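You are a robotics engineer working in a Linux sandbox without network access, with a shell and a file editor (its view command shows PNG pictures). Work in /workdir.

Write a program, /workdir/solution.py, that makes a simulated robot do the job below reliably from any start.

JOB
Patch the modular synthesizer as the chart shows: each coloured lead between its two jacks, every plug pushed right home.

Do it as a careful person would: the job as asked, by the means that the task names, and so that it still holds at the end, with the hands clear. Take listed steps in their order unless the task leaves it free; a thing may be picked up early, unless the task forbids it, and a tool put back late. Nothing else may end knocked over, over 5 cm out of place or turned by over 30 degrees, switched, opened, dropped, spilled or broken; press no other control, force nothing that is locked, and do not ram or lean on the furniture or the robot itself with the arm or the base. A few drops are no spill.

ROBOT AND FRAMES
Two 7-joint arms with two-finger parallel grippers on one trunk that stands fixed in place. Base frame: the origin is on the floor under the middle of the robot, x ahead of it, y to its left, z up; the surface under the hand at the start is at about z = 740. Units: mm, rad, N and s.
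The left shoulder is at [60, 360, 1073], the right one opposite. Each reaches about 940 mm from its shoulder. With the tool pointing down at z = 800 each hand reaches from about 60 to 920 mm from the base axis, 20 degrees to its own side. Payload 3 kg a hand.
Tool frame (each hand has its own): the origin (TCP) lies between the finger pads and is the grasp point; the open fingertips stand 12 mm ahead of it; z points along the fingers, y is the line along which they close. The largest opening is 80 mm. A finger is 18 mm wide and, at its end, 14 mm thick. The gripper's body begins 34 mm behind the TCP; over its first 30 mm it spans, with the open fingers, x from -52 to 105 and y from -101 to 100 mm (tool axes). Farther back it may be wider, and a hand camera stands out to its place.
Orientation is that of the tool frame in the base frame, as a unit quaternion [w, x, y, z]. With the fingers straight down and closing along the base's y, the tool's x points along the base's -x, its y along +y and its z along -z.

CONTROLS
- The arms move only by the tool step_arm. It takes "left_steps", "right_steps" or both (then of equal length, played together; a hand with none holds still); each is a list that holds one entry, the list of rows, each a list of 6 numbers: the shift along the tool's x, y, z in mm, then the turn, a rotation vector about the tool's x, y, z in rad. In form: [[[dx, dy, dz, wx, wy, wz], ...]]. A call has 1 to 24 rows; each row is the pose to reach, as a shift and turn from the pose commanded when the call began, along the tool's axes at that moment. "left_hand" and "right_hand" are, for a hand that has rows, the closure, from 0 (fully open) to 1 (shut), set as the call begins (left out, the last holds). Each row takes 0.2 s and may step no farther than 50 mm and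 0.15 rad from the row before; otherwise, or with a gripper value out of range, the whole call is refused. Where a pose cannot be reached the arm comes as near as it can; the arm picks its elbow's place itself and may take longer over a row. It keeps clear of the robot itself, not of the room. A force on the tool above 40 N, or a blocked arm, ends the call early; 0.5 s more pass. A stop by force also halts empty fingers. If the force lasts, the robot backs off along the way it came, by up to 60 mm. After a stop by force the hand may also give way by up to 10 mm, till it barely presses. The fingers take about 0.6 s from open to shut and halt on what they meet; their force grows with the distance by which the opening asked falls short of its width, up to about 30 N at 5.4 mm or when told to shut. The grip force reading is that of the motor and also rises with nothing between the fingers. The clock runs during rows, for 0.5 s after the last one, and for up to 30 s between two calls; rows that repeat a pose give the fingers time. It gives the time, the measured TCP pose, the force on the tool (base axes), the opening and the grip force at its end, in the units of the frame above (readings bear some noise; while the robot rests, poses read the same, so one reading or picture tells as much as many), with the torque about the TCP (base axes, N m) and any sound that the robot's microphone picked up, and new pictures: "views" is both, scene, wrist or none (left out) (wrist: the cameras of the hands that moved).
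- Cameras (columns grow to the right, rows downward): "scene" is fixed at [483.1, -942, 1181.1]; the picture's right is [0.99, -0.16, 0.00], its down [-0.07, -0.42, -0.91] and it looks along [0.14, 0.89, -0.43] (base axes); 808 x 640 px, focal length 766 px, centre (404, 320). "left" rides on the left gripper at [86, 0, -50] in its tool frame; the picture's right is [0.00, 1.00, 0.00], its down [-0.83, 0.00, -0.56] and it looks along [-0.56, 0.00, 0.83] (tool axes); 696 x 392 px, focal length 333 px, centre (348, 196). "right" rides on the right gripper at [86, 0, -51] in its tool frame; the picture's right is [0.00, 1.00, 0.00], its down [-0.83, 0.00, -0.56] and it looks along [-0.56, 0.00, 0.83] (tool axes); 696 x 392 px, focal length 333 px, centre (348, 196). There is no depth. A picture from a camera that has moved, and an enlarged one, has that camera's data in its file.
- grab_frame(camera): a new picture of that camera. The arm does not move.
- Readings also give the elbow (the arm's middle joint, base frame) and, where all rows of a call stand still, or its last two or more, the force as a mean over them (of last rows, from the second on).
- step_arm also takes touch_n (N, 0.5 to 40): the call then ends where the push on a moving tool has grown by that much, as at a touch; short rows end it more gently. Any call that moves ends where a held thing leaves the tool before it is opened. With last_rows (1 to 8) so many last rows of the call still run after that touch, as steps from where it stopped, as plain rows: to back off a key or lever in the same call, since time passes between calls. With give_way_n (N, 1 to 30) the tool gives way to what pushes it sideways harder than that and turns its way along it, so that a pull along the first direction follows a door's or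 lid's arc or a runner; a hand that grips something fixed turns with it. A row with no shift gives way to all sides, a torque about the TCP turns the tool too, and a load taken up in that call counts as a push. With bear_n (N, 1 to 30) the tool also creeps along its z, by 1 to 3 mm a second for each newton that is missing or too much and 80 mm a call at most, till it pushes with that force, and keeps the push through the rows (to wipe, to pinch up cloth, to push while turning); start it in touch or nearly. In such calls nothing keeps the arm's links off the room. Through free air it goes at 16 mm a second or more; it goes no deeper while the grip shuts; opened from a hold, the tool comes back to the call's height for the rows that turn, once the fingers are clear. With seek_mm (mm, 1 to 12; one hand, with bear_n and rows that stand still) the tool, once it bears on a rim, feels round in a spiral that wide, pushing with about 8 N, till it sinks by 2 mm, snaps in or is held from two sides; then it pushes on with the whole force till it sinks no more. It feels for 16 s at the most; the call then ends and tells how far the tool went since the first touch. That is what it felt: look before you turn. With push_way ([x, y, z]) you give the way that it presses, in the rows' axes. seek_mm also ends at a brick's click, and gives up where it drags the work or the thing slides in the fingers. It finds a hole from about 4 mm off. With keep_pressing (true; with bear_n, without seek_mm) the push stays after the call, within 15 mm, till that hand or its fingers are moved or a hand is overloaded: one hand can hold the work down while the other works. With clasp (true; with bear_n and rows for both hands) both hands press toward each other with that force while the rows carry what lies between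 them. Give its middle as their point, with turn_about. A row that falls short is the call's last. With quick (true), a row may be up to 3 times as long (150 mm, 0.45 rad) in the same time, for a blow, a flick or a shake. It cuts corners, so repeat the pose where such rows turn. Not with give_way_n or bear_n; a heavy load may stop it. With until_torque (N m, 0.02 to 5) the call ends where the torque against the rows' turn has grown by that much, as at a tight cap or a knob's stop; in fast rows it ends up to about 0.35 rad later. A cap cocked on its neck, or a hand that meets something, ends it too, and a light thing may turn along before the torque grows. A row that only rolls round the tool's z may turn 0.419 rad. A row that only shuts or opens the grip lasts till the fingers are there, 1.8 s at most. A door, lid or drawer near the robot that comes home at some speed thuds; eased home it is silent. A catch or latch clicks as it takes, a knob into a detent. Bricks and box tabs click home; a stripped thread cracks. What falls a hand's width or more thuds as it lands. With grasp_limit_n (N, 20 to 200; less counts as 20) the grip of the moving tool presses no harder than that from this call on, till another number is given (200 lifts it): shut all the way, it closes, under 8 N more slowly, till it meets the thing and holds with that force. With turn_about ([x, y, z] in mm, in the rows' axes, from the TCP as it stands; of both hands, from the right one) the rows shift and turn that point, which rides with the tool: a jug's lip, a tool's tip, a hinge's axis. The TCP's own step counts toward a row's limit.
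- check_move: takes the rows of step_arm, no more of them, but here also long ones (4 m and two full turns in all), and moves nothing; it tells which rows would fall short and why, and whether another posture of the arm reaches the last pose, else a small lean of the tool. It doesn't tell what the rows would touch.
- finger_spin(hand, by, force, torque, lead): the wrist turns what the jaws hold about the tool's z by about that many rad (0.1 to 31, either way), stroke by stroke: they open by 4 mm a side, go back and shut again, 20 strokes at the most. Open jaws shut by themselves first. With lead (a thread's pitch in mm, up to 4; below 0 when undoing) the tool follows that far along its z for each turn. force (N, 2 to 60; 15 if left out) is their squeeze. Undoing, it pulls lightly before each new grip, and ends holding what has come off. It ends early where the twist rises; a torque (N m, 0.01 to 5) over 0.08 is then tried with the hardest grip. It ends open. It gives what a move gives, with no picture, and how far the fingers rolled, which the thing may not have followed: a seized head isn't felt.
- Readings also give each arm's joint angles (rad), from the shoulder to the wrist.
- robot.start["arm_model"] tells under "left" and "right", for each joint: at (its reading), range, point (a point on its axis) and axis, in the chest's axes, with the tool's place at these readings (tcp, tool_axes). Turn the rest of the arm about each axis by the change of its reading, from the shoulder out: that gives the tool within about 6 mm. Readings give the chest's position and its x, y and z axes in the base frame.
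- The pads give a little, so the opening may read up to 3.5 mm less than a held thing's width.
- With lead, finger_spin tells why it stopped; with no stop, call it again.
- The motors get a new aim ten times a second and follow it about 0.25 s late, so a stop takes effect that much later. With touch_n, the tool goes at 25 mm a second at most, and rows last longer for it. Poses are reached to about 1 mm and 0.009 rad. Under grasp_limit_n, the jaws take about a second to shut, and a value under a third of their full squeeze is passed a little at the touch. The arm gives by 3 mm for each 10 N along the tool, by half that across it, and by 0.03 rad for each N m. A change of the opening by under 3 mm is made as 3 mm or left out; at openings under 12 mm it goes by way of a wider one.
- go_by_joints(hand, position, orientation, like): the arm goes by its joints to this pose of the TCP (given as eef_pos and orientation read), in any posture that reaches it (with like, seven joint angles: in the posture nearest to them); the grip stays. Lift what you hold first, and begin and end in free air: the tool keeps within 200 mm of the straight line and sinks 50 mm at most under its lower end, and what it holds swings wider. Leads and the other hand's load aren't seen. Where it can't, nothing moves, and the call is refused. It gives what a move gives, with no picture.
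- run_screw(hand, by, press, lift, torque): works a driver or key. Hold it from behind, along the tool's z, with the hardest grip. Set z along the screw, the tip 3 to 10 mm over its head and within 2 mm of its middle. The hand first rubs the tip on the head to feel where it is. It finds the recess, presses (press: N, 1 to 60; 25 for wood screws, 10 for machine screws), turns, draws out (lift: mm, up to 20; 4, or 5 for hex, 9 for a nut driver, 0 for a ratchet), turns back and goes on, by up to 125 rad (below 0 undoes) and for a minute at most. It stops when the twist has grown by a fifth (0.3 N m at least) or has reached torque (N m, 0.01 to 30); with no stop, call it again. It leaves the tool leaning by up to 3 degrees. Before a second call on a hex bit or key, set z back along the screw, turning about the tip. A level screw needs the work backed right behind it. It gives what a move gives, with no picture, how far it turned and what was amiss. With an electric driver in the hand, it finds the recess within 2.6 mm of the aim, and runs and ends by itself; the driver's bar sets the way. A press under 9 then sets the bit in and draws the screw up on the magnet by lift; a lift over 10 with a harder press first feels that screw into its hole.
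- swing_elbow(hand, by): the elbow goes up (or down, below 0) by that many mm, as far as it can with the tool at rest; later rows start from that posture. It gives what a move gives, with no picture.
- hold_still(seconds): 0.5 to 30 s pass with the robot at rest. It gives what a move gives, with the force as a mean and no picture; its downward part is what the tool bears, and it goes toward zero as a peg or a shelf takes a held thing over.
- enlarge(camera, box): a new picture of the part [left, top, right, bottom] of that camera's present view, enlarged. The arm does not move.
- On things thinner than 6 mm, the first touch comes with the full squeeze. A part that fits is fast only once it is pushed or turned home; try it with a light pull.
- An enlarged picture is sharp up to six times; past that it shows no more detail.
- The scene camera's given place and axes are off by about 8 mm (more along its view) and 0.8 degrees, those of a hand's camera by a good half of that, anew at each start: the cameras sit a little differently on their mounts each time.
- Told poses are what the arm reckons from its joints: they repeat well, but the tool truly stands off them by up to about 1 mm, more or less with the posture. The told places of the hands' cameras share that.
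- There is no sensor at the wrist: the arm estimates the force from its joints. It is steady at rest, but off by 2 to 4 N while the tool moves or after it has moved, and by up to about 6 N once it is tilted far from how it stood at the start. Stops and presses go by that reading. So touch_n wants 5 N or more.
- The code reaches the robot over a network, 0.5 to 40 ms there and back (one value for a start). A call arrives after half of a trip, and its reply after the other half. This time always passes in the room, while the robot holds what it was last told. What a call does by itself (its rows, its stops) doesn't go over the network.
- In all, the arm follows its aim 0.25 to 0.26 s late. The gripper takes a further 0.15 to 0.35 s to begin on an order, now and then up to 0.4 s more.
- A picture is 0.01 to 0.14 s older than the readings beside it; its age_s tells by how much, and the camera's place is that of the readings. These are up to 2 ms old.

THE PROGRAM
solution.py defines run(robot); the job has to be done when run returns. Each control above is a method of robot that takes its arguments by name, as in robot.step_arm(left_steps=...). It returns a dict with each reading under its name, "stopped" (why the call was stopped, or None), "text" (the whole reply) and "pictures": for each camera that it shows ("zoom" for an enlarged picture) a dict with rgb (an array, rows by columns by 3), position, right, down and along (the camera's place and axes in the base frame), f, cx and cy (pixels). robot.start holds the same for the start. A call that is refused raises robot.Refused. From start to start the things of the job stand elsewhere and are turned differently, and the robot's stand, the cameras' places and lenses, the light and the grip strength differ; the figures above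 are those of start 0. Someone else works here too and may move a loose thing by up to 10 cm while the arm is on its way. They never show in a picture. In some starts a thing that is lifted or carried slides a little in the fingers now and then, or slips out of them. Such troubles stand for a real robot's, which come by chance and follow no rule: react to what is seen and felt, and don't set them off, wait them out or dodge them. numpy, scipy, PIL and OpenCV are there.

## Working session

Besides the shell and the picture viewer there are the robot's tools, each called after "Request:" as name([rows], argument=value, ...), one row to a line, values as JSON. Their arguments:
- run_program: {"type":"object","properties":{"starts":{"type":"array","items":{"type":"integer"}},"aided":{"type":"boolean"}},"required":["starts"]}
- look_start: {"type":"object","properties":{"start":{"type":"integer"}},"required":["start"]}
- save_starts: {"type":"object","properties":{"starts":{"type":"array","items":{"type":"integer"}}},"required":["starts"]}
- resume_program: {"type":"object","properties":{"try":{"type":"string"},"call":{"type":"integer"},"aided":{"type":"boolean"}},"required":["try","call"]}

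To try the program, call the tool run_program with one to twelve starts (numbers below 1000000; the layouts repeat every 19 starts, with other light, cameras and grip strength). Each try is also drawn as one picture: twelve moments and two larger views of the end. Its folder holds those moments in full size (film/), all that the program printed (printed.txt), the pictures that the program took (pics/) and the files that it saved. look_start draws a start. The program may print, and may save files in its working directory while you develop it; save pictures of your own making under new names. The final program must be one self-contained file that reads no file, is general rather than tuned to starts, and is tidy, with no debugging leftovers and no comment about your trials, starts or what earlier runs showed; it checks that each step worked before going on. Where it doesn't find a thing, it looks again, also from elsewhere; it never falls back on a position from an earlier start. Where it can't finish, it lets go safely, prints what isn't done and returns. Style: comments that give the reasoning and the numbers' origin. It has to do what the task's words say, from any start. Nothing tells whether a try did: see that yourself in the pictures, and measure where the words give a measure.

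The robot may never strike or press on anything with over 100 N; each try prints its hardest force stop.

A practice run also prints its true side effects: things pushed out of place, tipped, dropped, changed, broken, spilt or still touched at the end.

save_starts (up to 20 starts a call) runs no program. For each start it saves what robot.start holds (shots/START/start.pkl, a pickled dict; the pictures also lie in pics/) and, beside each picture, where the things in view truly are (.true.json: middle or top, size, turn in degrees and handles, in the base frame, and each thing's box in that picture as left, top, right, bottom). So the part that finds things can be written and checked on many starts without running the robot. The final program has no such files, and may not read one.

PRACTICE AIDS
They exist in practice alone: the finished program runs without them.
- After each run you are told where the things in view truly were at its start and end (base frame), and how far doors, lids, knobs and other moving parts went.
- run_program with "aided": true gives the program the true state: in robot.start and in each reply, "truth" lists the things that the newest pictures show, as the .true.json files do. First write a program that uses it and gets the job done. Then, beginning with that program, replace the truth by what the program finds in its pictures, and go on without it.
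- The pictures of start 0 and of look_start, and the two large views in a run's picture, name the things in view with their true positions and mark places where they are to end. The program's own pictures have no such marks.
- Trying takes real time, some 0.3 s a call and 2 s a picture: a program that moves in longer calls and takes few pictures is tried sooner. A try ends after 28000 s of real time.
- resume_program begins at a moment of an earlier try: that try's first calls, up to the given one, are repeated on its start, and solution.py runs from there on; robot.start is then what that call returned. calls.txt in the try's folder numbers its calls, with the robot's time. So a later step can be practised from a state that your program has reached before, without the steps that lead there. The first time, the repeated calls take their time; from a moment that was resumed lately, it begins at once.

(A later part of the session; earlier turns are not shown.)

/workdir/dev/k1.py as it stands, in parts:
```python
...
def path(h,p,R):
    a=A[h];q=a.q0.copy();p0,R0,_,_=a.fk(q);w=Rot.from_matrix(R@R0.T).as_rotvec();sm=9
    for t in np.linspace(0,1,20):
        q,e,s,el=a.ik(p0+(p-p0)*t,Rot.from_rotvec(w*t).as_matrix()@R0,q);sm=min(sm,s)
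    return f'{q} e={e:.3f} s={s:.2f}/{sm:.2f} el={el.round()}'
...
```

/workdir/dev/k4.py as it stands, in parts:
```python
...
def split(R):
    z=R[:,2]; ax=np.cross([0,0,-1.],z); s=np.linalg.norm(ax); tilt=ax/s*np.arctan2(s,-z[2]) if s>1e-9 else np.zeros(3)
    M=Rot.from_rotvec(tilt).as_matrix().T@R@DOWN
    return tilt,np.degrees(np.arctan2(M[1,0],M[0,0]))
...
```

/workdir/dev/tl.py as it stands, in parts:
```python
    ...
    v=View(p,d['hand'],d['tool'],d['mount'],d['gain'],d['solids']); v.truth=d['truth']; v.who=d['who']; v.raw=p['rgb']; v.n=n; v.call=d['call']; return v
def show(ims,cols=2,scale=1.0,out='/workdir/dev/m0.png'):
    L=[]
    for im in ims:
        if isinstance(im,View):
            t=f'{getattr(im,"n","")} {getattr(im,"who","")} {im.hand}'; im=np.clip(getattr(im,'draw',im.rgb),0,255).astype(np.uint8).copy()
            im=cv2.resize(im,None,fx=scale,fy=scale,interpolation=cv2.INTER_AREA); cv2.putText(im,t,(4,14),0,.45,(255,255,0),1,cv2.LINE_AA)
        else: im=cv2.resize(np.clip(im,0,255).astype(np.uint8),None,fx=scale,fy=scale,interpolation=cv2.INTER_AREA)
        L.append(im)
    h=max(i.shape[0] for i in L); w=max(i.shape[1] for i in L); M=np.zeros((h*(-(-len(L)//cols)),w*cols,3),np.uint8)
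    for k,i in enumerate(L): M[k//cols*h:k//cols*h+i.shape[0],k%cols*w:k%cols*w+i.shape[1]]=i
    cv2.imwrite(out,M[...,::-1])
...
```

Request:
run_program(starts=[120,121,122,123,124,125,126,127,128,129,130,131])

```text
start 120: the program ran to its end; ended at 5165 s after 2458 calls; force stops 3, the hardest at 67 N; side effects: wj red lead a on the floor; wj red lead b on the floor; picture: runs/049_start120/film.png
truly, at the start (base frame, mm): blue patch lead middle [623.0, 324.0, 743.0]; blue plug middle [522.0, 322.0, 746.0], turned 102.0 degrees; blue plug middle [530.0, 285.0, 746.0], turned 102.0 degrees; yellow patch lead middle [598.0, 226.0, 743.0]; yellow plug middle [499.0, 238.0, 746.0], turned 94.0 degrees; yellow plug middle [502.0, 200.0, 746.0], turned 94.0 degrees; purple patch lead middle [749.0, 239.0, 743.0]; purple plug middle [665.0, 293.0, 746.0], turned 68.0 degrees; purple plug middle [651.0, 258.0, 746.0], turned 68.0 degrees; green patch lead middle [596.0, -227.0, 743.0]; green plug middle [496.0, -219.0, 746.0], turned 122.0 degrees; green plug middle [516.0, -252.0, 746.0], turned 122.0 degrees; orange patch lead middle [820.0, -338.0, 743.0]; orange plug middle [722.0, -317.0, 746.0], turned 89.0 degrees; orange plug middle [722.0, -355.0, 746.0], turned 89.0 degrees; red patch lead middle [660.0, -419.0, 743.0]
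truly, at the end (base frame, mm): blue patch lead middle [509.0, -32.0, 744.0]; blue plug middle [447.0, 68.0, 747.0], turned 24.0 degrees; blue plug middle [405.0, -79.0, 746.0], turned 99.0 degrees; yellow patch lead middle [586.0, 249.0, 743.0]; purple patch lead middle [476.0, -201.0, 750.0]; purple plug middle [434.0, -188.0, 747.0], turned 141.0 degrees; purple plug middle [435.0, -114.0, 746.0], turned 14.0 degrees; green patch lead middle [516.0, 53.0, 859.0]; green plug middle [466.0, 93.0, 808.0], turned -26.0 degrees; green plug middle [556.0, 45.0, 808.0], turned 120.0 degrees; orange patch lead middle [815.0, -399.0, 743.0]; orange plug middle [736.0, -338.0, 746.0], turned 59.0 degrees; orange plug middle [726.0, -357.0, 746.0], turned 56.0 degrees; red patch lead middle [165.0, 245.0, 15.0]; red plug middle [213.0, 182.0, 6.0], turned 142.0 degrees; sequencer tempo knob middle [496.0, 184.0, 810.0], turned to 135.4 degrees (shut 0.0, open 270.0)
truly, parts that move: sequencer tempo knob turns from 0 (shut) to 270 (open) degrees: 135.4 at the start, 135.4 to 135.4 on the way, 135.4 at the end
rying anew, as the case could not be held down.
Trying anew, as the blue lead is not where it was.
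Trying anew, as the case could not be held down.
Trying anew, as the case could not be held down.
Trying anew, as the case could not be held down.
Trying anew, as the fingers find no room beside the yellow lead.
Trying anew, as the case could not be held down.
Trying anew, as the case could not be held down.
Trying anew, as the case could not be held down.
Trying anew, as the yellow lead is not where it was.
Trying anew, as the case could not be held down.
Trying anew, as the case could not be held down.
Trying anew, as the case could not be held down.
Trying anew, as the red lead lies nowhere that a hand can take it.
Trying anew, as the red lead lies nowhere that a hand can take it.
Trying anew, as the red lead lies nowhere that a hand can take it.
Trying anew, as the red lead lies nowhere that a hand can take it.
Trying anew, as the red lead lies nowhere that a hand can take it.
Trying anew, as the red lead lies nowhere that a hand can take it.
Trying anew, as the red lead lies nowhere that a hand can take it.
Trying anew, as the red lead lies nowhere that a hand can take it.
Trying anew, as the red lead lies nowhere that a hand can take it.
Trying anew, as the red lead lies nowhere that a hand can take it.
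Trying anew, as the red lead lies nowhere that a hand can take it.
Trying anew, as the red lead lies nowhere that a hand can take it.
Trying anew, as the red lead lies nowhere that a hand can take it.
Trying anew, as the red lead lies nowhere that a hand can take it.
Trying anew, as the red lead lies nowhere that a hand can take it.
Trying anew, as the red lead lies nowhere that a hand can take it.
Trying anew, as the red lead lies nowhere that a hand can take it.
Trying anew, as the red lead lies nowhere that a hand can take it.
Trying anew, as the red lead lies nowhere that a hand can take it.
Trying anew, as the red lead lies nowhere that a hand can take it.
Trying anew, as the orange lead lies nowhere that a hand can take it.
Trying anew, as the orange lead lies nowhere that a hand can take it.
Trying anew, as the orange lead lies nowhere that a hand can take it.
Trying anew, as the orange lead lies nowhere that a hand can take it.
Trying anew, as the orange lead lies nowhere that a hand can take it.
Trying anew, as the orange lead lies nowhere that a hand can take it.
Not done: the red and the orange and the yellow and the blue and the purple lead.

start 121: the program ran to its end; ended at 1453 s after 811 calls; force stops 0; side effects: none; picture: runs/049_start121/film.png
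truly, at the start (base frame, mm): blue patch lead middle [705.0, 454.0, 743.0]; blue plug middle [607.0, 479.0, 746.0], turned 86.0 degrees; blue plug middle [605.0, 442.0, 746.0], turned 86.0 degrees; yellow patch lead middle [567.0, 364.0, 743.0]; yellow plug middle [483.0, 419.0, 746.0], turned 67.0 degrees; yellow plug middle [469.0, 384.0, 746.0], turned 67.0 degrees; purple patch lead middle [656.0, 278.0, 743.0]; purple plug middle [568.0, 326.0, 746.0], turned 72.0 degrees; purple plug middle [556.0, 290.0, 746.0], turned 72.0 degrees; green patch lead middle [586.0, -122.0, 743.0]; green plug middle [487.0, -137.0, 746.0], turned 109.0 degrees; green plug middle [500.0, -173.0, 746.0], turned 109.0 degrees; orange patch lead middle [568.0, -339.0, 743.0]; orange plug middle [489.0, -277.0, 746.0], turned 62.0 degrees; orange plug middle [472.0, -311.0, 746.0], turned 62.0 degrees; red patch lead middle [755.0, -336.0, 743.0]
truly, at the end (base frame, mm): blue patch lead middle [640.0, -98.0, 823.0]; blue plug middle [615.0, -85.0, 803.0], turned -64.0 degrees; blue plug middle [623.0, -153.0, 803.0], turned -108.0 degrees; yellow patch lead middle [653.0, 193.0, 824.0]; yellow plug middle [616.0, 223.0, 803.0], turned -50.0 degrees; yellow plug middle [624.0, 155.0, 804.0], turned -94.0 degrees; purple patch lead middle [588.0, -19.0, 803.0]; purple plug middle [604.0, 16.0, 803.0], turned -25.0 degrees; purple plug middle [611.0, -51.0, 803.0], turned -94.0 degrees; green patch lead middle [557.0, 134.0, 811.0]; green plug middle [584.0, 185.0, 803.0], turned -87.0 degrees; green plug middle [596.0, 84.0, 803.0], turned 97.0 degrees; orange patch lead middle [618.0, -38.0, 824.0]; orange plug middle [636.0, 54.0, 803.0], turned -76.0 degrees; orange plug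 middle [655.0, -115.0, 803.0], turned -140.0 degrees; red patch lead middle [599.0, 27.0, 824.0]
Trying anew, as the purple lead is caught under the case.
Trying anew, as the fingers find no room beside the purple lead.
All leads are patched.

start 122: the program ran to its end; ended at 1217 s after 684 calls; force stops 0; side effects: none; picture: runs/049_start122/film.png
truly, at the start (base frame, mm): blue patch lead middle [596.0, 284.0, 743.0]; blue plug middle [506.0, 328.0, 746.0], turned 74.0 degrees; blue plug middle [495.0, 292.0, 746.0], turned 74.0 degrees; yellow patch lead middle [808.0, 259.0, 743.0]; yellow plug middle [719.0, 305.0, 746.0], turned 73.0 degrees; yellow plug middle [708.0, 269.0, 746.0], turned 73.0 degrees; purple patch lead middle [665.0, 242.0, 744.0]; purple plug middle [562.0, 249.0, 746.0], turned 110.0 degrees; purple plug middle [575.0, 213.0, 746.0], turned 110.0 degrees; green patch lead middle [591.0, -365.0, 743.0]; green plug middle [517.0, -300.0, 746.0], turned 60.0 degrees; green plug middle [498.0, -333.0, 746.0], turned 60.0 degrees; orange patch lead middle [754.0, -354.0, 743.0]; orange plug middle [659.0, -384.0, 746.0], turned 118.0 degrees; orange plug middle [677.0, -418.0, 746.0], turned 118.0 degrees; red patch lead middle [807.0, -548.0, 743.0]
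truly, at the end (base frame, mm): blue patch lead middle [607.0, -184.0, 821.0]; blue plug middle [610.0, -177.0, 803.0], turned -74.0 degrees; blue plug middle [611.0, -245.0, 803.0], turned -111.0 degrees; yellow patch lead middle [595.0, 85.0, 821.0]; yellow plug middle [640.0, 61.0, 803.0], turned -67.0 degrees; yellow plug middle [639.0, 129.0, 803.0], turned 65.0 degrees; purple patch lead middle [556.0, -109.0, 859.0]; purple plug middle [609.0, -143.0, 803.0], turned -52.0 degrees; purple plug middle [607.0, -75.0, 803.0], turned 83.0 degrees; green patch lead middle [568.0, 49.0, 808.0]; green plug middle [606.0, -7.0, 803.0], turned 85.0 degrees; green plug middle [604.0, 95.0, 803.0], turned -111.0 degrees; orange patch lead middle [665.0, -124.0, 823.0]; orange plug middle [643.0, -41.0, 803.0], turned -66.0 degrees; orange plug middle [646.0, -211.0, 803.0], turned -131.0 degrees; red patch lead middle [635.0, -58.0, 825.0]
All leads are patched.

start 123: the program ran to its end; ended at 1619 s after 876 calls; force stops 0; side effects: none; picture: runs/049_start123/film.png
truly, at the start (base frame, mm): blue patch lead middle [580.0, 396.0, 745.0]; blue plug middle [501.0, 457.0, 746.0], turned 64.0 degrees; blue plug middle [484.0, 423.0, 746.0], turned 64.0 degrees; yellow patch lead middle [676.0, 452.0, 743.0]; yellow plug middle [576.0, 443.0, 746.0], turned 106.0 degrees; yellow plug middle [587.0, 406.0, 746.0], turned 106.0 degrees; purple patch lead middle [650.0, 284.0, 743.0]; purple plug middle [561.0, 292.0, 746.0], turned 77.0 degrees; purple plug middle [552.0, 255.0, 746.0], turned 77.0 degrees; green patch lead middle [599.0, -161.0, 743.0]; green plug middle [500.0, -145.0, 746.0], turned 91.0 degrees; green plug middle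 [501.0, -183.0, 746.0], turned 91.0 degrees; orange patch lead middle [604.0, -280.0, 743.0]; orange plug middle [510.0, -245.0, 746.0], turned 81.0 degrees; orange plug middle [504.0, -282.0, 746.0], turned 80.0 degrees; red patch lead middle [614.0, -349.0, 743.0]
truly, at the end (base frame, mm): blue patch lead middle [651.0, -76.0, 820.0]; blue plug middle [656.0, -70.0, 803.0], turned -85.0 degrees; blue plug middle [653.0, -138.0, 803.0], turned -104.0 degrees; yellow patch lead middle [655.0, 204.0, 829.0]; yellow plug middle [700.0, 166.0, 804.0], turned 89.0 degrees; yellow plug middle [703.0, 235.0, 803.0], turned -94.0 degrees; purple patch lead middle [666.0, -35.0, 830.0]; purple plug middle [660.0, 32.0, 803.0], turned -29.0 degrees; purple plug middle [657.0, -36.0, 803.0], turned -60.0 degrees; green patch lead middle [641.0, 158.0, 824.0]; green plug middle [662.0, 100.0, 803.0], turned 69.0 degrees; green plug middle [665.0, 202.0, 803.0], turned 42.0 degrees; orange patch lead middle [669.0, -28.0, 832.0]; orange plug middle [697.0, 65.0, 803.0], turned -48.0 degrees; orange plug middle [691.0, -105.0, 803.0], turned 169.0 degrees; red patch lead middle [686.0, 53.0, 824.0]
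Trying anew, as the green lead is caught under the case.
All leads are patched.

start 124: the program ran to its end; ended at 2132 s after 1073 calls; force stops 0; side effects: none; picture: runs/049_start124/film.png
truly, at the start (base frame, mm): blue patch lead middle [749.0, 422.0, 743.0]; blue plug middle [662.0, 472.0, 746.0], turned 71.0 degrees; blue plug middle [649.0, 436.0, 746.0], turned 71.0 degrees; yellow patch lead middle [613.0, 264.0, 743.0]; yellow plug middle [513.0, 254.0, 746.0], turned 106.0 degrees; yellow plug middle [523.0, 218.0, 746.0], turned 106.0 degrees; purple patch lead middle [825.0, 284.0, 743.0]; purple plug middle [725.0, 285.0, 746.0], turned 100.0 degrees; purple plug middle [731.0, 247.0, 746.0], turned 100.0 degrees; green patch lead middle [639.0, -207.0, 743.0]; green plug middle [541.0, -228.0, 746.0], turned 113.0 degrees; green plug middle [556.0, -263.0, 746.0], turned 113.0 degrees; orange patch lead middle [867.0, -380.0, 743.0]; orange plug middle [779.0, -333.0, 746.0], turned 73.0 degrees; orange plug middle [768.0, -370.0, 746.0], turned 73.0 degrees; red patch lead middle [770.0, -418.0, 743.0]
truly, at the end (base frame, mm): blue patch lead middle [703.0, -148.0, 806.0]; blue plug middle [728.0, -120.0, 803.0], turned -65.0 degrees; blue plug middle [724.0, -188.0, 803.0], turned -113.0 degrees; yellow patch lead middle [761.0, 128.0, 822.0]; yellow plug middle [786.0, 183.0, 803.0], turned -66.0 degrees; yellow plug middle [781.0, 115.0, 803.0], turned -151.0 degrees; purple patch lead middle [768.0, -45.0, 834.0]; purple plug middle [735.0, -18.0, 803.0], turned -78.0 degrees; purple plug middle [731.0, -86.0, 803.0], turned -82.0 degrees; green patch lead middle [716.0, 127.0, 850.0]; green plug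 middle [740.0, 49.0, 803.0], turned 33.0 degrees; green plug middle [747.0, 151.0, 803.0], turned 44.0 degrees; orange patch lead middle [731.0, -67.0, 818.0]; orange plug middle [762.0, -156.0, 803.0], turned 145.0 degrees; orange plug middle [774.0, 13.0, 803.0], turned -96.0 degrees; red patch lead middle [776.0, -1.0, 819.0]
Trying anew, as the green plug did not go into its jack.
Trying anew, as the green lead is not where it was.
Trying anew, as the green lead is not where it was.
Trying anew, as the fingers closed to 33.5 mm, which is not the green lead.
Trying anew, as the green plug does not sit right in the right hand.
All leads are patched.

start 125: the program ran to its end; ended at 1758 s after 923 calls; force stops 0; side effects: none; picture: runs/049_start125/film.png
truly, at the start (base frame, mm): blue patch lead middle [670.0, 378.0, 743.0]; blue plug middle [570.0, 379.0, 746.0], turned 100.0 degrees; blue plug middle [576.0, 341.0, 746.0], turned 100.0 degrees; yellow patch lead middle [622.0, 244.0, 746.0]; yellow plug middle [526.0, 258.0, 746.0], turned 88.0 degrees; yellow plug middle [525.0, 220.0, 746.0], turned 88.0 degrees; purple patch lead middle [713.0, 273.0, 743.0]; purple plug middle [620.0, 238.0, 746.0], turned 121.0 degrees; purple plug middle [639.0, 205.0, 746.0], turned 121.0 degrees; green patch lead middle [665.0, -264.0, 743.0]; green plug middle [565.0, -268.0, 746.0], turned 103.0 degrees; green plug middle [574.0, -305.0, 746.0], turned 103.0 degrees; orange patch lead middle [660.0, -329.0, 743.0]; orange plug middle [563.0, -350.0, 746.0], turned 113.0 degrees; orange plug middle [577.0, -385.0, 746.0], turned 113.0 degrees; red patch lead middle [579.0, -403.0, 743.0]
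truly, at the end (base frame, mm): blue patch lead middle [662.0, -225.0, 806.0]; blue plug middle [686.0, -196.0, 803.0], turned -68.0 degrees; blue plug middle [685.0, -264.0, 803.0], turned -109.0 degrees; yellow patch lead middle [758.0, 78.0, 823.0]; yellow plug middle [726.0, 110.0, 803.0], turned -71.0 degrees; yellow plug middle [725.0, 42.0, 803.0], turned -96.0 degrees; purple patch lead middle [713.0, -115.0, 824.0]; purple plug middle [687.0, -93.0, 803.0], turned -72.0 degrees; purple plug middle [687.0, -162.0, 803.0], turned -113.0 degrees; green patch lead middle [666.0, 54.0, 818.0]; green plug middle [688.0, -26.0, 803.0], turned 4.0 degrees; green plug middle [689.0, 76.0, 803.0], turned 133.0 degrees; orange patch lead middle [732.0, -140.0, 822.0]; orange plug middle [724.0, -60.0, 803.0], turned -86.0 degrees; orange plug middle [722.0, -230.0, 803.0], turned -117.0 degrees; red patch lead middle [703.0, -102.0, 838.0]
Trying anew, as the green lead is caught under the case.
All leads are patched.

start 126: the program ran to its end; ended at 1544 s after 827 calls; force stops 0; side effects: none; picture: runs/049_start126/film.png
truly, at the start (base frame, mm): blue patch lead middle [628.0, 310.0, 743.0]; blue plug middle [548.0, 259.0, 746.0], turned 121.0 degrees; blue plug middle [567.0, 226.0, 746.0], turned 121.0 degrees; yellow patch lead middle [756.0, 283.0, 743.0]; yellow plug middle [659.0, 307.0, 746.0], turned 87.0 degrees; yellow plug middle [657.0, 269.0, 746.0], turned 87.0 degrees; purple patch lead middle [638.0, 92.0, 743.0]; purple plug middle [558.0, 152.0, 746.0], turned 64.0 degrees; purple plug middle [541.0, 118.0, 746.0], turned 64.0 degrees; green patch lead middle [644.0, -214.0, 791.0]; green plug middle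 [579.0, -184.0, 746.0], turned 85.0 degrees; green plug middle [576.0, -222.0, 746.0], turned 85.0 degrees; orange patch lead middle [722.0, -325.0, 743.0]; orange plug middle [630.0, -363.0, 746.0], turned 123.0 degrees; orange plug middle [650.0, -394.0, 746.0], turned 123.0 degrees; red patch lead middle [653.0, -456.0, 743.0]
truly, at the end (base frame, mm): blue patch lead middle [644.0, -215.0, 803.0]; blue plug middle [667.0, -183.0, 803.0], turned -74.0 degrees; blue plug middle [667.0, -251.0, 803.0], turned -113.0 degrees; yellow patch lead middle [737.0, 88.0, 825.0]; yellow plug middle [704.0, 123.0, 803.0], turned -60.0 degrees; yellow plug middle [704.0, 54.0, 803.0], turned -107.0 degrees; purple patch lead middle [633.0, -115.0, 813.0]; purple plug middle [668.0, -81.0, 803.0], turned -162.0 degrees; purple plug middle [667.0, -149.0, 803.0], turned -33.0 degrees; green patch lead middle [673.0, 24.0, 824.0]; green plug middle [668.0, 89.0, 803.0], turned -62.0 degrees; green plug middle [668.0, -13.0, 803.0], turned -143.0 degrees; orange patch lead middle [722.0, -132.0, 823.0]; orange plug middle [704.0, -47.0, 803.0], turned -74.0 degrees; orange plug middle [703.0, -218.0, 803.0], turned -126.0 degrees; red patch lead middle [655.0, -73.0, 821.0]
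Trying anew, as the purple lead is caught under the case.
All leads are patched.

start 127: the program ran to its end; ended at 1355 s after 730 calls; force stops 0; side effects: none; picture: runs/049_start127/film.png
truly, at the start (base frame, mm): blue patch lead middle [647.0, 487.0, 743.0]; blue plug middle [547.0, 480.0, 746.0], turned 105.0 degrees; blue plug middle [556.0, 443.0, 746.0], turned 105.0 degrees; yellow patch lead middle [603.0, 399.0, 743.0]; yellow plug middle [503.0, 403.0, 746.0], turned 98.0 degrees; yellow plug middle [508.0, 366.0, 746.0], turned 98.0 degrees; purple patch lead middle [556.0, 274.0, 743.0]; purple plug middle [466.0, 231.0, 746.0], turned 126.0 degrees; purple plug middle [489.0, 200.0, 746.0], turned 126.0 degrees; green patch lead middle [579.0, -189.0, 743.0]; green plug middle [522.0, -129.0, 746.0], turned 112.0 degrees; green plug middle [537.0, -164.0, 746.0], turned 112.0 degrees; orange patch lead middle [602.0, -316.0, 743.0]; orange plug middle [521.0, -258.0, 746.0], turned 65.0 degrees; orange plug middle [505.0, -292.0, 746.0], turned 65.0 degrees; red patch lead middle [630.0, -397.0, 743.0]
truly, at the end (base frame, mm): blue patch lead middle [579.0, -127.0, 805.0]; blue plug middle [610.0, -151.0, 803.0], turned -66.0 degrees; blue plug middle [611.0, -83.0, 803.0], turned 64.0 degrees; yellow patch lead middle [682.0, 191.0, 825.0]; yellow plug middle [651.0, 222.0, 803.0], turned -61.0 degrees; yellow plug middle [650.0, 154.0, 803.0], turned -108.0 degrees; purple patch lead middle [591.0, -8.0, 810.0]; purple plug middle [613.0, 18.0, 803.0], turned -39.0 degrees; purple plug middle [612.0, -49.0, 803.0], turned -115.0 degrees; green patch lead middle [563.0, 136.0, 823.0]; green plug middle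 [615.0, 189.0, 803.0], turned -64.0 degrees; green plug middle [613.0, 87.0, 803.0], turned 14.0 degrees; orange patch lead middle [664.0, -33.0, 822.0]; orange plug middle [649.0, 52.0, 803.0], turned -73.0 degrees; orange plug middle [647.0, -118.0, 803.0], turned -108.0 degrees; red patch lead middle [640.0, 43.0, 826.0]
All leads are patched.

start 128: the program ran to its end; ended at 1287 s after 694 calls; force stops 0; side effects: none; picture: runs/049_start128/film.png
truly, at the start (base frame, mm): blue patch lead middle [633.0, 240.0, 743.0]; blue plug middle [538.0, 272.0, 746.0], turned 82.0 degrees; blue plug middle [532.0, 235.0, 746.0], turned 82.0 degrees; yellow patch lead middle [794.0, 275.0, 743.0]; yellow plug middle [696.0, 297.0, 746.0], turned 88.0 degrees; yellow plug middle [695.0, 260.0, 746.0], turned 87.0 degrees; purple patch lead middle [603.0, 188.0, 743.0]; purple plug middle [503.0, 197.0, 746.0], turned 96.0 degrees; purple plug middle [507.0, 160.0, 746.0], turned 96.0 degrees; green patch lead middle [584.0, -312.0, 744.0]; green plug middle [508.0, -247.0, 746.0], turned 62.0 degrees; green plug middle [488.0, -280.0, 746.0], turned 60.0 degrees; orange patch lead middle [573.0, -353.0, 745.0]; orange plug middle [478.0, -387.0, 746.0], turned 120.0 degrees; orange plug middle [498.0, -417.0, 746.0], turned 119.0 degrees; red patch lead middle [806.0, -470.0, 743.0]
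truly, at the end (base frame, mm): blue patch lead middle [665.0, -213.0, 806.0]; blue plug middle [686.0, -186.0, 803.0], turned -85.0 degrees; blue plug middle [685.0, -253.0, 803.0], turned -131.0 degrees; yellow patch lead middle [682.0, 79.0, 817.0]; yellow plug middle [727.0, 52.0, 803.0], turned -68.0 degrees; yellow plug middle [728.0, 120.0, 803.0], turned 6.0 degrees; purple patch lead middle [718.0, -108.0, 824.0]; purple plug middle [688.0, -83.0, 803.0], turned -66.0 degrees; purple plug middle [687.0, -152.0, 803.0], turned -118.0 degrees; green patch lead middle [666.0, 26.0, 813.0]; green plug middle [692.0, 86.0, 803.0], turned -80.0 degrees; green plug middle [690.0, -15.0, 803.0], turned -121.0 degrees; orange patch lead middle [711.0, -132.0, 848.0]; orange plug middle [725.0, -50.0, 803.0], turned 93.0 degrees; orange plug middle [722.0, -220.0, 803.0], turned 73.0 degrees; red patch lead middle [723.0, -61.0, 825.0]
All leads are patched.

start 129: the program ran to its end; ended at 1801 s after 962 calls; force stops 0; side effects: none; picture: runs/049_start129/film.png
truly, at the start (base frame, mm): blue patch lead middle [835.0, 424.0, 743.0]; blue plug middle [743.0, 464.0, 746.0], turned 77.0 degrees; blue plug middle [735.0, 427.0, 746.0], turned 77.0 degrees; yellow patch lead middle [586.0, 289.0, 743.0]; yellow plug middle [510.0, 354.0, 746.0], turned 60.0 degrees; yellow plug middle [491.0, 322.0, 746.0], turned 60.0 degrees; purple patch lead middle [586.0, 196.0, 743.0]; purple plug middle [504.0, 255.0, 746.0], turned 65.0 degrees; purple plug middle [488.0, 220.0, 746.0], turned 65.0 degrees; green patch lead middle [575.0, -122.0, 743.0]; green plug middle [484.0, -79.0, 746.0], turned 75.0 degrees; green plug middle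 [475.0, -115.0, 746.0], turned 75.0 degrees; orange patch lead middle [645.0, -234.0, 743.0]; orange plug middle [555.0, -277.0, 746.0], turned 126.0 degrees; orange plug middle [577.0, -307.0, 746.0], turned 126.0 degrees; red patch lead middle [569.0, -328.0, 745.0]
truly, at the end (base frame, mm): blue patch lead middle [692.0, -98.0, 822.0]; blue plug middle [662.0, -78.0, 803.0], turned -63.0 degrees; blue plug middle [665.0, -146.0, 803.0], turned -125.0 degrees; yellow patch lead middle [647.0, 210.0, 828.0]; yellow plug middle [687.0, 229.0, 803.0], turned 124.0 degrees; yellow plug middle [690.0, 161.0, 803.0], turned 73.0 degrees; purple patch lead middle [638.0, -9.0, 802.0]; purple plug middle [659.0, 24.0, 803.0], turned -31.0 degrees; purple plug middle [661.0, -44.0, 803.0], turned -94.0 degrees; green patch lead middle [651.0, 119.0, 819.0]; green plug middle [653.0, 194.0, 803.0], turned -56.0 degrees; green plug middle [656.0, 92.0, 803.0], turned -108.0 degrees; orange patch lead middle [669.0, -14.0, 824.0]; orange plug middle [693.0, 59.0, 803.0], turned -81.0 degrees; orange plug middle [699.0, -111.0, 803.0], turned -129.0 degrees; red patch lead middle [658.0, 37.0, 834.0]
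Trying anew, as the yellow lead is caught under the case.
Trying anew, as the red lead is not where it was.
All leads are patched.

start 130: the program ran to its end; ended at 1814 s after 999 calls; force stops 0; side effects: none; picture: runs/049_start130/film.png
truly, at the start (base frame, mm): blue patch lead middle [599.0, 409.0, 743.0]; blue plug middle [498.0, 401.0, 746.0], turned 106.0 degrees; blue plug middle [508.0, 364.0, 746.0], turned 106.0 degrees; yellow patch lead middle [609.0, 273.0, 743.0]; yellow plug middle [512.0, 298.0, 746.0], turned 86.0 degrees; yellow plug middle [510.0, 261.0, 746.0], turned 86.0 degrees; purple patch lead middle [545.0, 114.0, 743.0]; purple plug middle [449.0, 141.0, 746.0], turned 85.0 degrees; purple plug middle [445.0, 103.0, 746.0], turned 85.0 degrees; green patch lead middle [521.0, -261.0, 743.0]; green plug middle [436.0, -207.0, 746.0], turned 68.0 degrees; green plug middle [422.0, -243.0, 746.0], turned 68.0 degrees; orange patch lead middle [607.0, -416.0, 743.0]; orange plug middle [523.0, -365.0, 746.0], turned 64.0 degrees; orange plug middle [507.0, -399.0, 746.0], turned 64.0 degrees; red patch lead middle [753.0, -503.0, 743.0]
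truly, at the end (base frame, mm): blue patch lead middle [598.0, -182.0, 816.0]; blue plug middle [600.0, -172.0, 805.0], turned -99.0 degrees; blue plug middle [588.0, -239.0, 803.0], turned -128.0 degrees; yellow patch lead middle [719.0, 98.0, 826.0]; yellow plug middle [687.0, 123.0, 803.0], turned -17.0 degrees; yellow plug middle [676.0, 56.0, 803.0], turned -116.0 degrees; purple patch lead middle [639.0, -102.0, 817.0]; purple plug middle [617.0, -71.0, 803.0], turned -80.0 degrees; purple plug middle [605.0, -139.0, 803.0], turned -95.0 degrees; green patch lead middle [609.0, 67.0, 817.0]; green plug middle [646.0, 96.0, 803.0], turned -157.0 degrees; green plug middle [629.0, -5.0, 803.0], turned -70.0 degrees; orange patch lead middle [596.0, -124.0, 833.0]; orange plug middle [629.0, -212.0, 803.0], turned -152.0 degrees; orange plug middle [658.0, -44.0, 803.0], turned -121.0 degrees; red patch lead middle [615.0, -74.0, 825.0]
Trying anew, as the green lead is caught under the case.
Trying anew, as the red plug did not go into its jack.
All leads are patched.

start 131: the program ran to its end; ended at 1576 s after 846 calls; force stops 0; side effects: none; picture: runs/049_start131/film.png
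truly, at the start (base frame, mm): blue patch lead middle [594.0, 363.0, 743.0]; blue plug middle [494.0, 373.0, 746.0], turned 95.0 degrees; blue plug middle [497.0, 335.0, 746.0], turned 95.0 degrees; yellow patch lead middle [800.0, 327.0, 743.0]; yellow plug middle [703.0, 304.0, 746.0], turned 114.0 degrees; yellow plug middle [718.0, 270.0, 746.0], turned 114.0 degrees; purple patch lead middle [648.0, 159.0, 743.0]; purple plug middle [548.0, 168.0, 746.0], turned 96.0 degrees; purple plug middle [552.0, 131.0, 746.0], turned 96.0 degrees; green patch lead middle [643.0, -299.0, 743.0]; green plug middle [538.0, -295.0, 746.0], turned 95.0 degrees; green plug middle [556.0, -335.0, 746.0], turned 97.0 degrees; orange patch lead middle [617.0, -379.0, 743.0]; orange plug middle [521.0, -395.0, 746.0], turned 109.0 degrees; orange plug middle [529.0, -432.0, 746.0], turned 113.0 degrees; red patch lead middle [768.0, -528.0, 743.0]
truly, at the end (base frame, mm): blue patch lead middle [701.0, -225.0, 807.0]; blue plug middle [716.0, -193.0, 803.0], turned -39.0 degrees; blue plug middle [733.0, -259.0, 803.0], turned -104.0 degrees; yellow patch lead middle [645.0, 55.0, 818.0]; yellow plug middle [691.0, 47.0, 803.0], turned -37.0 degrees; yellow plug middle [674.0, 112.0, 803.0], turned 48.0 degrees; purple patch lead middle [665.0, -146.0, 814.0]; purple plug middle [708.0, -160.0, 803.0], turned -38.0 degrees; purple plug middle [691.0, -94.0, 803.0], turned 77.0 degrees; green patch lead middle [702.0, 18.0, 819.0]; green plug middle [648.0, 70.0, 803.0], turned -18.0 degrees; green plug middle [673.0, -28.0, 803.0], turned -176.0 degrees; orange patch lead middle [753.0, -131.0, 824.0]; orange plug middle [717.0, -52.0, 803.0], turned -62.0 degrees; orange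 plug middle [760.0, -217.0, 803.0], turned -119.0 degrees; red patch lead middle [715.0, -66.0, 823.0]
Trying anew, as the purple lead is caught under the case.
Going on with a kinked cord, as the fingers find no room beside the green lead.
All leads are patched.
```

```bash
cd /workdir; ls runs/049_start120 runs/049_start120/film; ls runs/049_start120/pics | wc -l; head -40 runs/049_start120/printed.txt; ls runs/049_start130
```

```text
runs/049_start120:
calls.txt
film
film.png
pics
printed.txt
solution.py

runs/049_start120/film:
00_0s.png
01_89s.png
02_235s.png
03_459s.png
04_800s.png
05_1261s.png
06_1748s.png
07_2695s.png
08_3145s.png
09_3675s.png
10_4520s.png
11_5165s.png
1444
Trying anew, as the right hand is caught in a lead.
Trying anew, as a lead hung on a hand.
Trying anew, as a move was stopped in row 4 (left hand): the force on the tool passed its limit at 61 N (the readings are from after the stop); the commanded pose is now the measured one.
Trying anew, as the fingers find no room beside the blue lead.
Trying anew, as a move was stopped in row 4 (left hand): the force on the tool passed its limit at 44 N (the readings are from after the stop); the commanded pose is now the measured one.
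Trying anew, as the purple plug did not go into its jack.
Trying anew, as the purple lead is not where it was.
Trying anew, as the purple lead is not where it was.
Trying anew, as a move was stopped in row 4 (left hand): the force on the tool passed its limit at 67 N (the readings are from after the stop); the commanded pose is now the measured one.
Trying anew, as the blue lead is not where it was.
Trying anew, as the blue lead is not where it was.
Trying anew, as the blue lead is not where it was.
Trying anew, as the blue lead is not where it was.
Trying anew, as the blue lead is not where it was.
Trying anew, as the blue lead is not where it was.
Trying anew, as the fingers closed to 2.0 mm, which is not the red lead.
Trying anew, as a move was stopped in row 18 (left hand): the arm was blocked (forearm on something outside); the commanded pose is now the measured one.
While freeing the left hand, a move was stopped in row 2 (left hand): the arm was blocked; the commanded pose is now the measured one.
While freeing the left hand, a move was stopped in row 1 (left hand): the arm was blocked (forearm on something outside); the commanded pose is now the measured one.
While freeing the left hand, a move was stopped in row 1 (left hand): the arm was blocked (forearm on something outside); the commanded pose is now the measured one.
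Trying anew, as a move was stopped in row 2 (left hand): the arm was blocked (forearm on something outside); the commanded pose is now the measured one.
Trying anew, as the blue lead is not where it was.
Trying anew, as the fingers find no room beside the yellow lead.
Trying anew, as the case could not be held down.
Trying anew, as the case could not be held down.
Trying anew, as the blue lead is not where it was.
Trying anew, as the blue lead is not where it was.
Trying anew, as the case could not be held down.
Trying anew, as the blue lead is not where it was.
Trying anew, as the fingers find no room beside the yellow lead.
Trying anew, as the fingers find no room beside the yellow lead.
Trying anew, as the case could not be held down.
Trying anew, as the blue lead is not where it was.
Trying anew, as the blue lead is not where it was.
Trying anew, as the fingers closed to 0.0 mm, which is not the blue lead.
Trying anew, as the case could not be held down.
Trying anew, as the blue lead is not where it was.
Trying anew, as the fingers closed to 0.0 mm, which is not the blue lead.
Trying anew, as the case could not be held down.
Trying anew, as the case could not be held down.
calls.txt
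film
film.png
pics
printed.txt
solution.py
```

View /workdir/runs/049_start120/film.png

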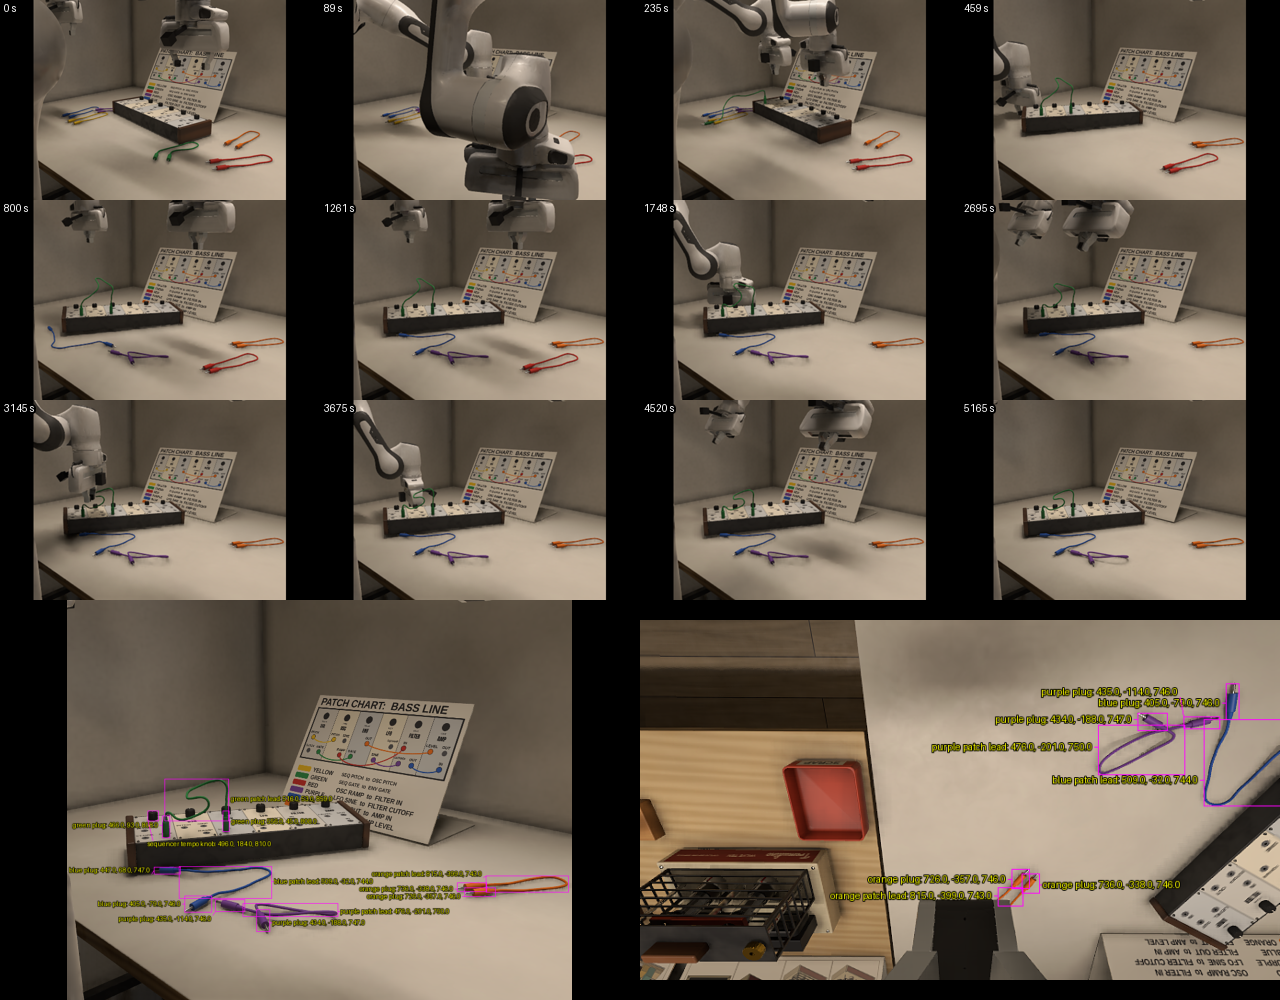

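View /workdir/runs/049_start130/film.png

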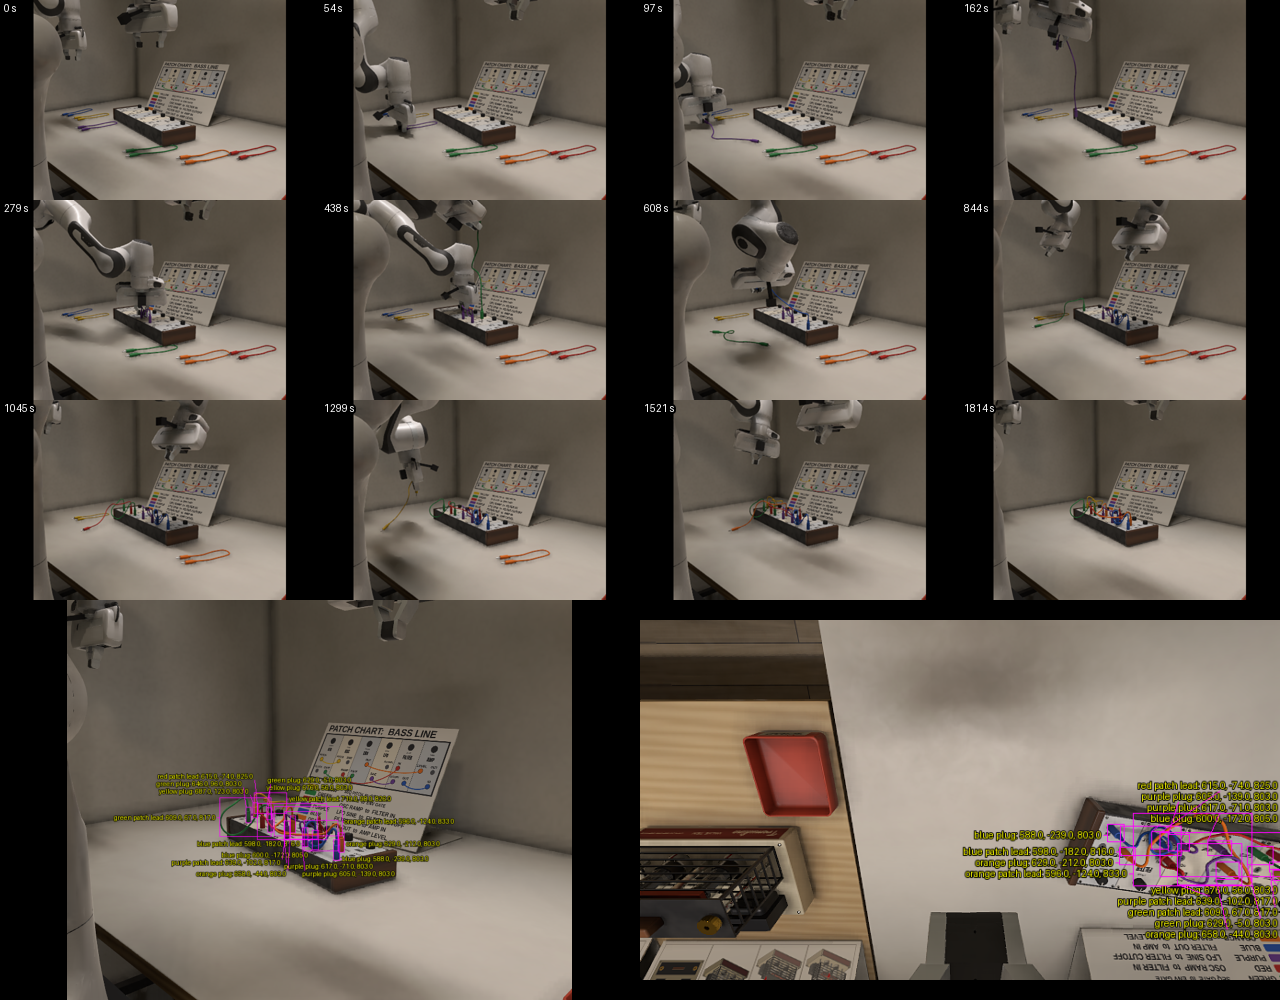

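```bash
cd /workdir; ls runs/049_start130/pics | tail -44 | grep png | tr '\n' ' '; echo; tail -5 runs/049_start130/calls.txt | cut -c1-200; cat runs/049_start130/pics/$(ls runs/049_start130/pics | grep json | tail -1); echo; sed -n 100,215p runs/049_start120/calls.txt | cut -c1-170 | head -20
```

```text
928_zoom.png 929_zoom.png 930_zoom.png 931_zoom.png 932_zoom.png 933_zoom.png 934_zoom.png 935_zoom.png 936_zoom.png 939_left.png 940_right.png 941_zoom.png 990_left.png 991_right.png 992_zoom.png 993_zoom.png 994_zoom.png 995_zoom.png 996_zoom.png 997_zoom.png 998_zoom.png 999_zoom.png 
993 1807.0 s step_arm
994 1809.1 s go_by_joints
995 1810.8 s step_arm
996 1811.5 s step_arm
997 1813.5 s go_by_joints
{"position": [722.5, -225.1, 978.5], "right": [-0.1761, -0.9844, -0.0049], "down": [-0.8588, 0.1513, 0.4895], "along": [-0.481, 0.0903, -0.872], "f": 1516.5, "cx": 814.3, "cy": 177.8, "age_s": 0.036}
100 187.9 s enlarge
101 189.6 s step_arm
102 196.6 s step_arm
103 196.6 s enlarge
104 197.9 s step_arm
105 198.8 s step_arm
106 199.8 s step_arm
107 200.7 s step_arm
108 201.6 s step_arm
109 202.5 s step_arm
110 203.5 s step_arm
111 204.4 s step_arm
112 205.3 s step_arm
113 206.3 s step_arm
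114 207.6 s step_arm
115 208.9 s step_arm
116 210.2 s step_arm
117 211.2 s step_arm
118 212.1 s step_arm
119 213.0 s step_arm
```

```bash
cd /workdir; cat > dev/t40.py <<'EOF'
"""montage of the last close-ups of runs: t40.py RUN_startN ..."""
import sys, glob, os, cv2, numpy as np
rows = []
N = int(os.environ.get("N", 14)); W = int(os.environ.get("W", 110))
for run in sys.argv[1:]:
    fs = sorted(glob.glob(f"runs/{run}/pics/*_zoom.png"), key=lambda f: int(os.path.basename(f).split("_")[0]))[-N:]
    tiles = []
    for f in fs:
        im = cv2.imread(f); h, w = im.shape[:2]
        im = im[:, w // 2 - int(h * 0.36): w // 2 + int(h * 0.36)]
        im = cv2.resize(im, (W, int(W / 0.72)), interpolation=cv2.INTER_AREA)
        cv2.putText(im, run[-3:] + ":" + os.path.basename(f).split("_")[0], (2, 10), 0, 0.35, (0, 255, 255), 1)
        tiles.append(im)
    per = int(os.environ.get("PER", N))
    for i in range(0, len(tiles), per):
        t = tiles[i:i + per]; t += [np.zeros_like(t[0])] * (per - len(t)); rows.append(np.hstack(t))
cv2.imwrite("dev/m0.png", np.vstack(rows))
EOF
N=14 W=200 PER=7 python3 dev/t40.py 049_start130
```

```text
(no output)
```

View /workdir/dev/m0.png

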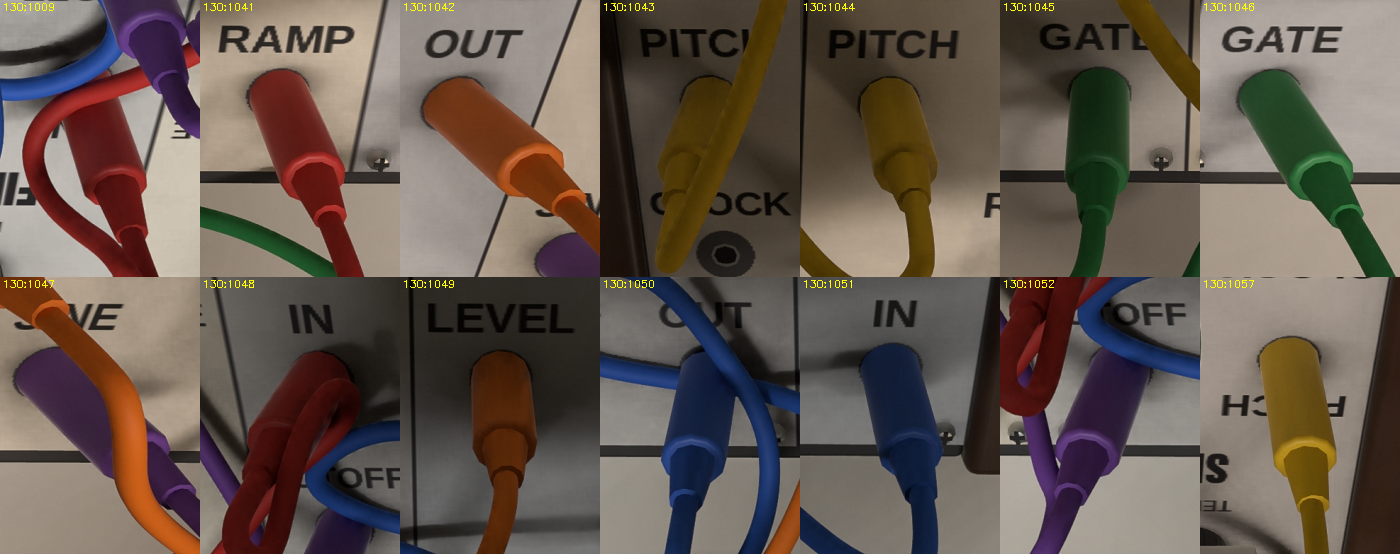

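```bash
cd /workdir; cat > dev/t41.py <<'EOF'
"""the last close-ups of red plugs"""
import sys, glob, os, cv2, numpy as np
tiles = []
for run in sys.argv[1:]:
    fs = sorted(glob.glob(f"runs/{run}/pics/*_zoom.png"), key=lambda f: int(os.path.basename(f).split("_")[0]))
    n = [int(os.path.basename(f).split("_")[0]) for f in fs]
    fs = [f for f, k in zip(fs, n) if k > n[-1] - 24]
    got = []
    for f in fs:
        im = cv2.imread(f); h, w = im.shape[:2]
        hsv = cv2.cvtColor(im[h//2-30:h//2+30, w//2-30:w//2+30], cv2.COLOR_BGR2HSV)
        red = ((hsv[..., 0] < 5) | (hsv[..., 0] > 174)) & (hsv[..., 1] > 110)
        got.append((red.mean(), f, im))
    for s, f, im in sorted(got, key=lambda g: -g[0])[:2]:
        h, w = im.shape[:2]
        im = cv2.resize(im[: int(h * 0.8), w // 2 - int(h * 0.36): w // 2 + int(h * 0.36)], (230, 255), interpolation=cv2.INTER_AREA)
        im = np.uint8(np.clip(im * (150 / np.percentile(im, 80)), 0, 255))
        cv2.putText(im, run[-3:] + ":" + os.path.basename(f).split("_")[0], (2, 12), 0, 0.45, (0, 255, 255), 1)
        tiles.append(im)
tiles += [np.zeros_like(tiles[0])] * (-len(tiles) % 6)
cv2.imwrite("dev/m0.png", np.vstack([np.hstack(tiles[i:i + 6]) for i in range(0, len(tiles), 6)]))
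EOF
python3 dev/t41.py 049_start12{1,2,3,4,5,6,7,8,9} 049_start131
```

```text
(no output)
```

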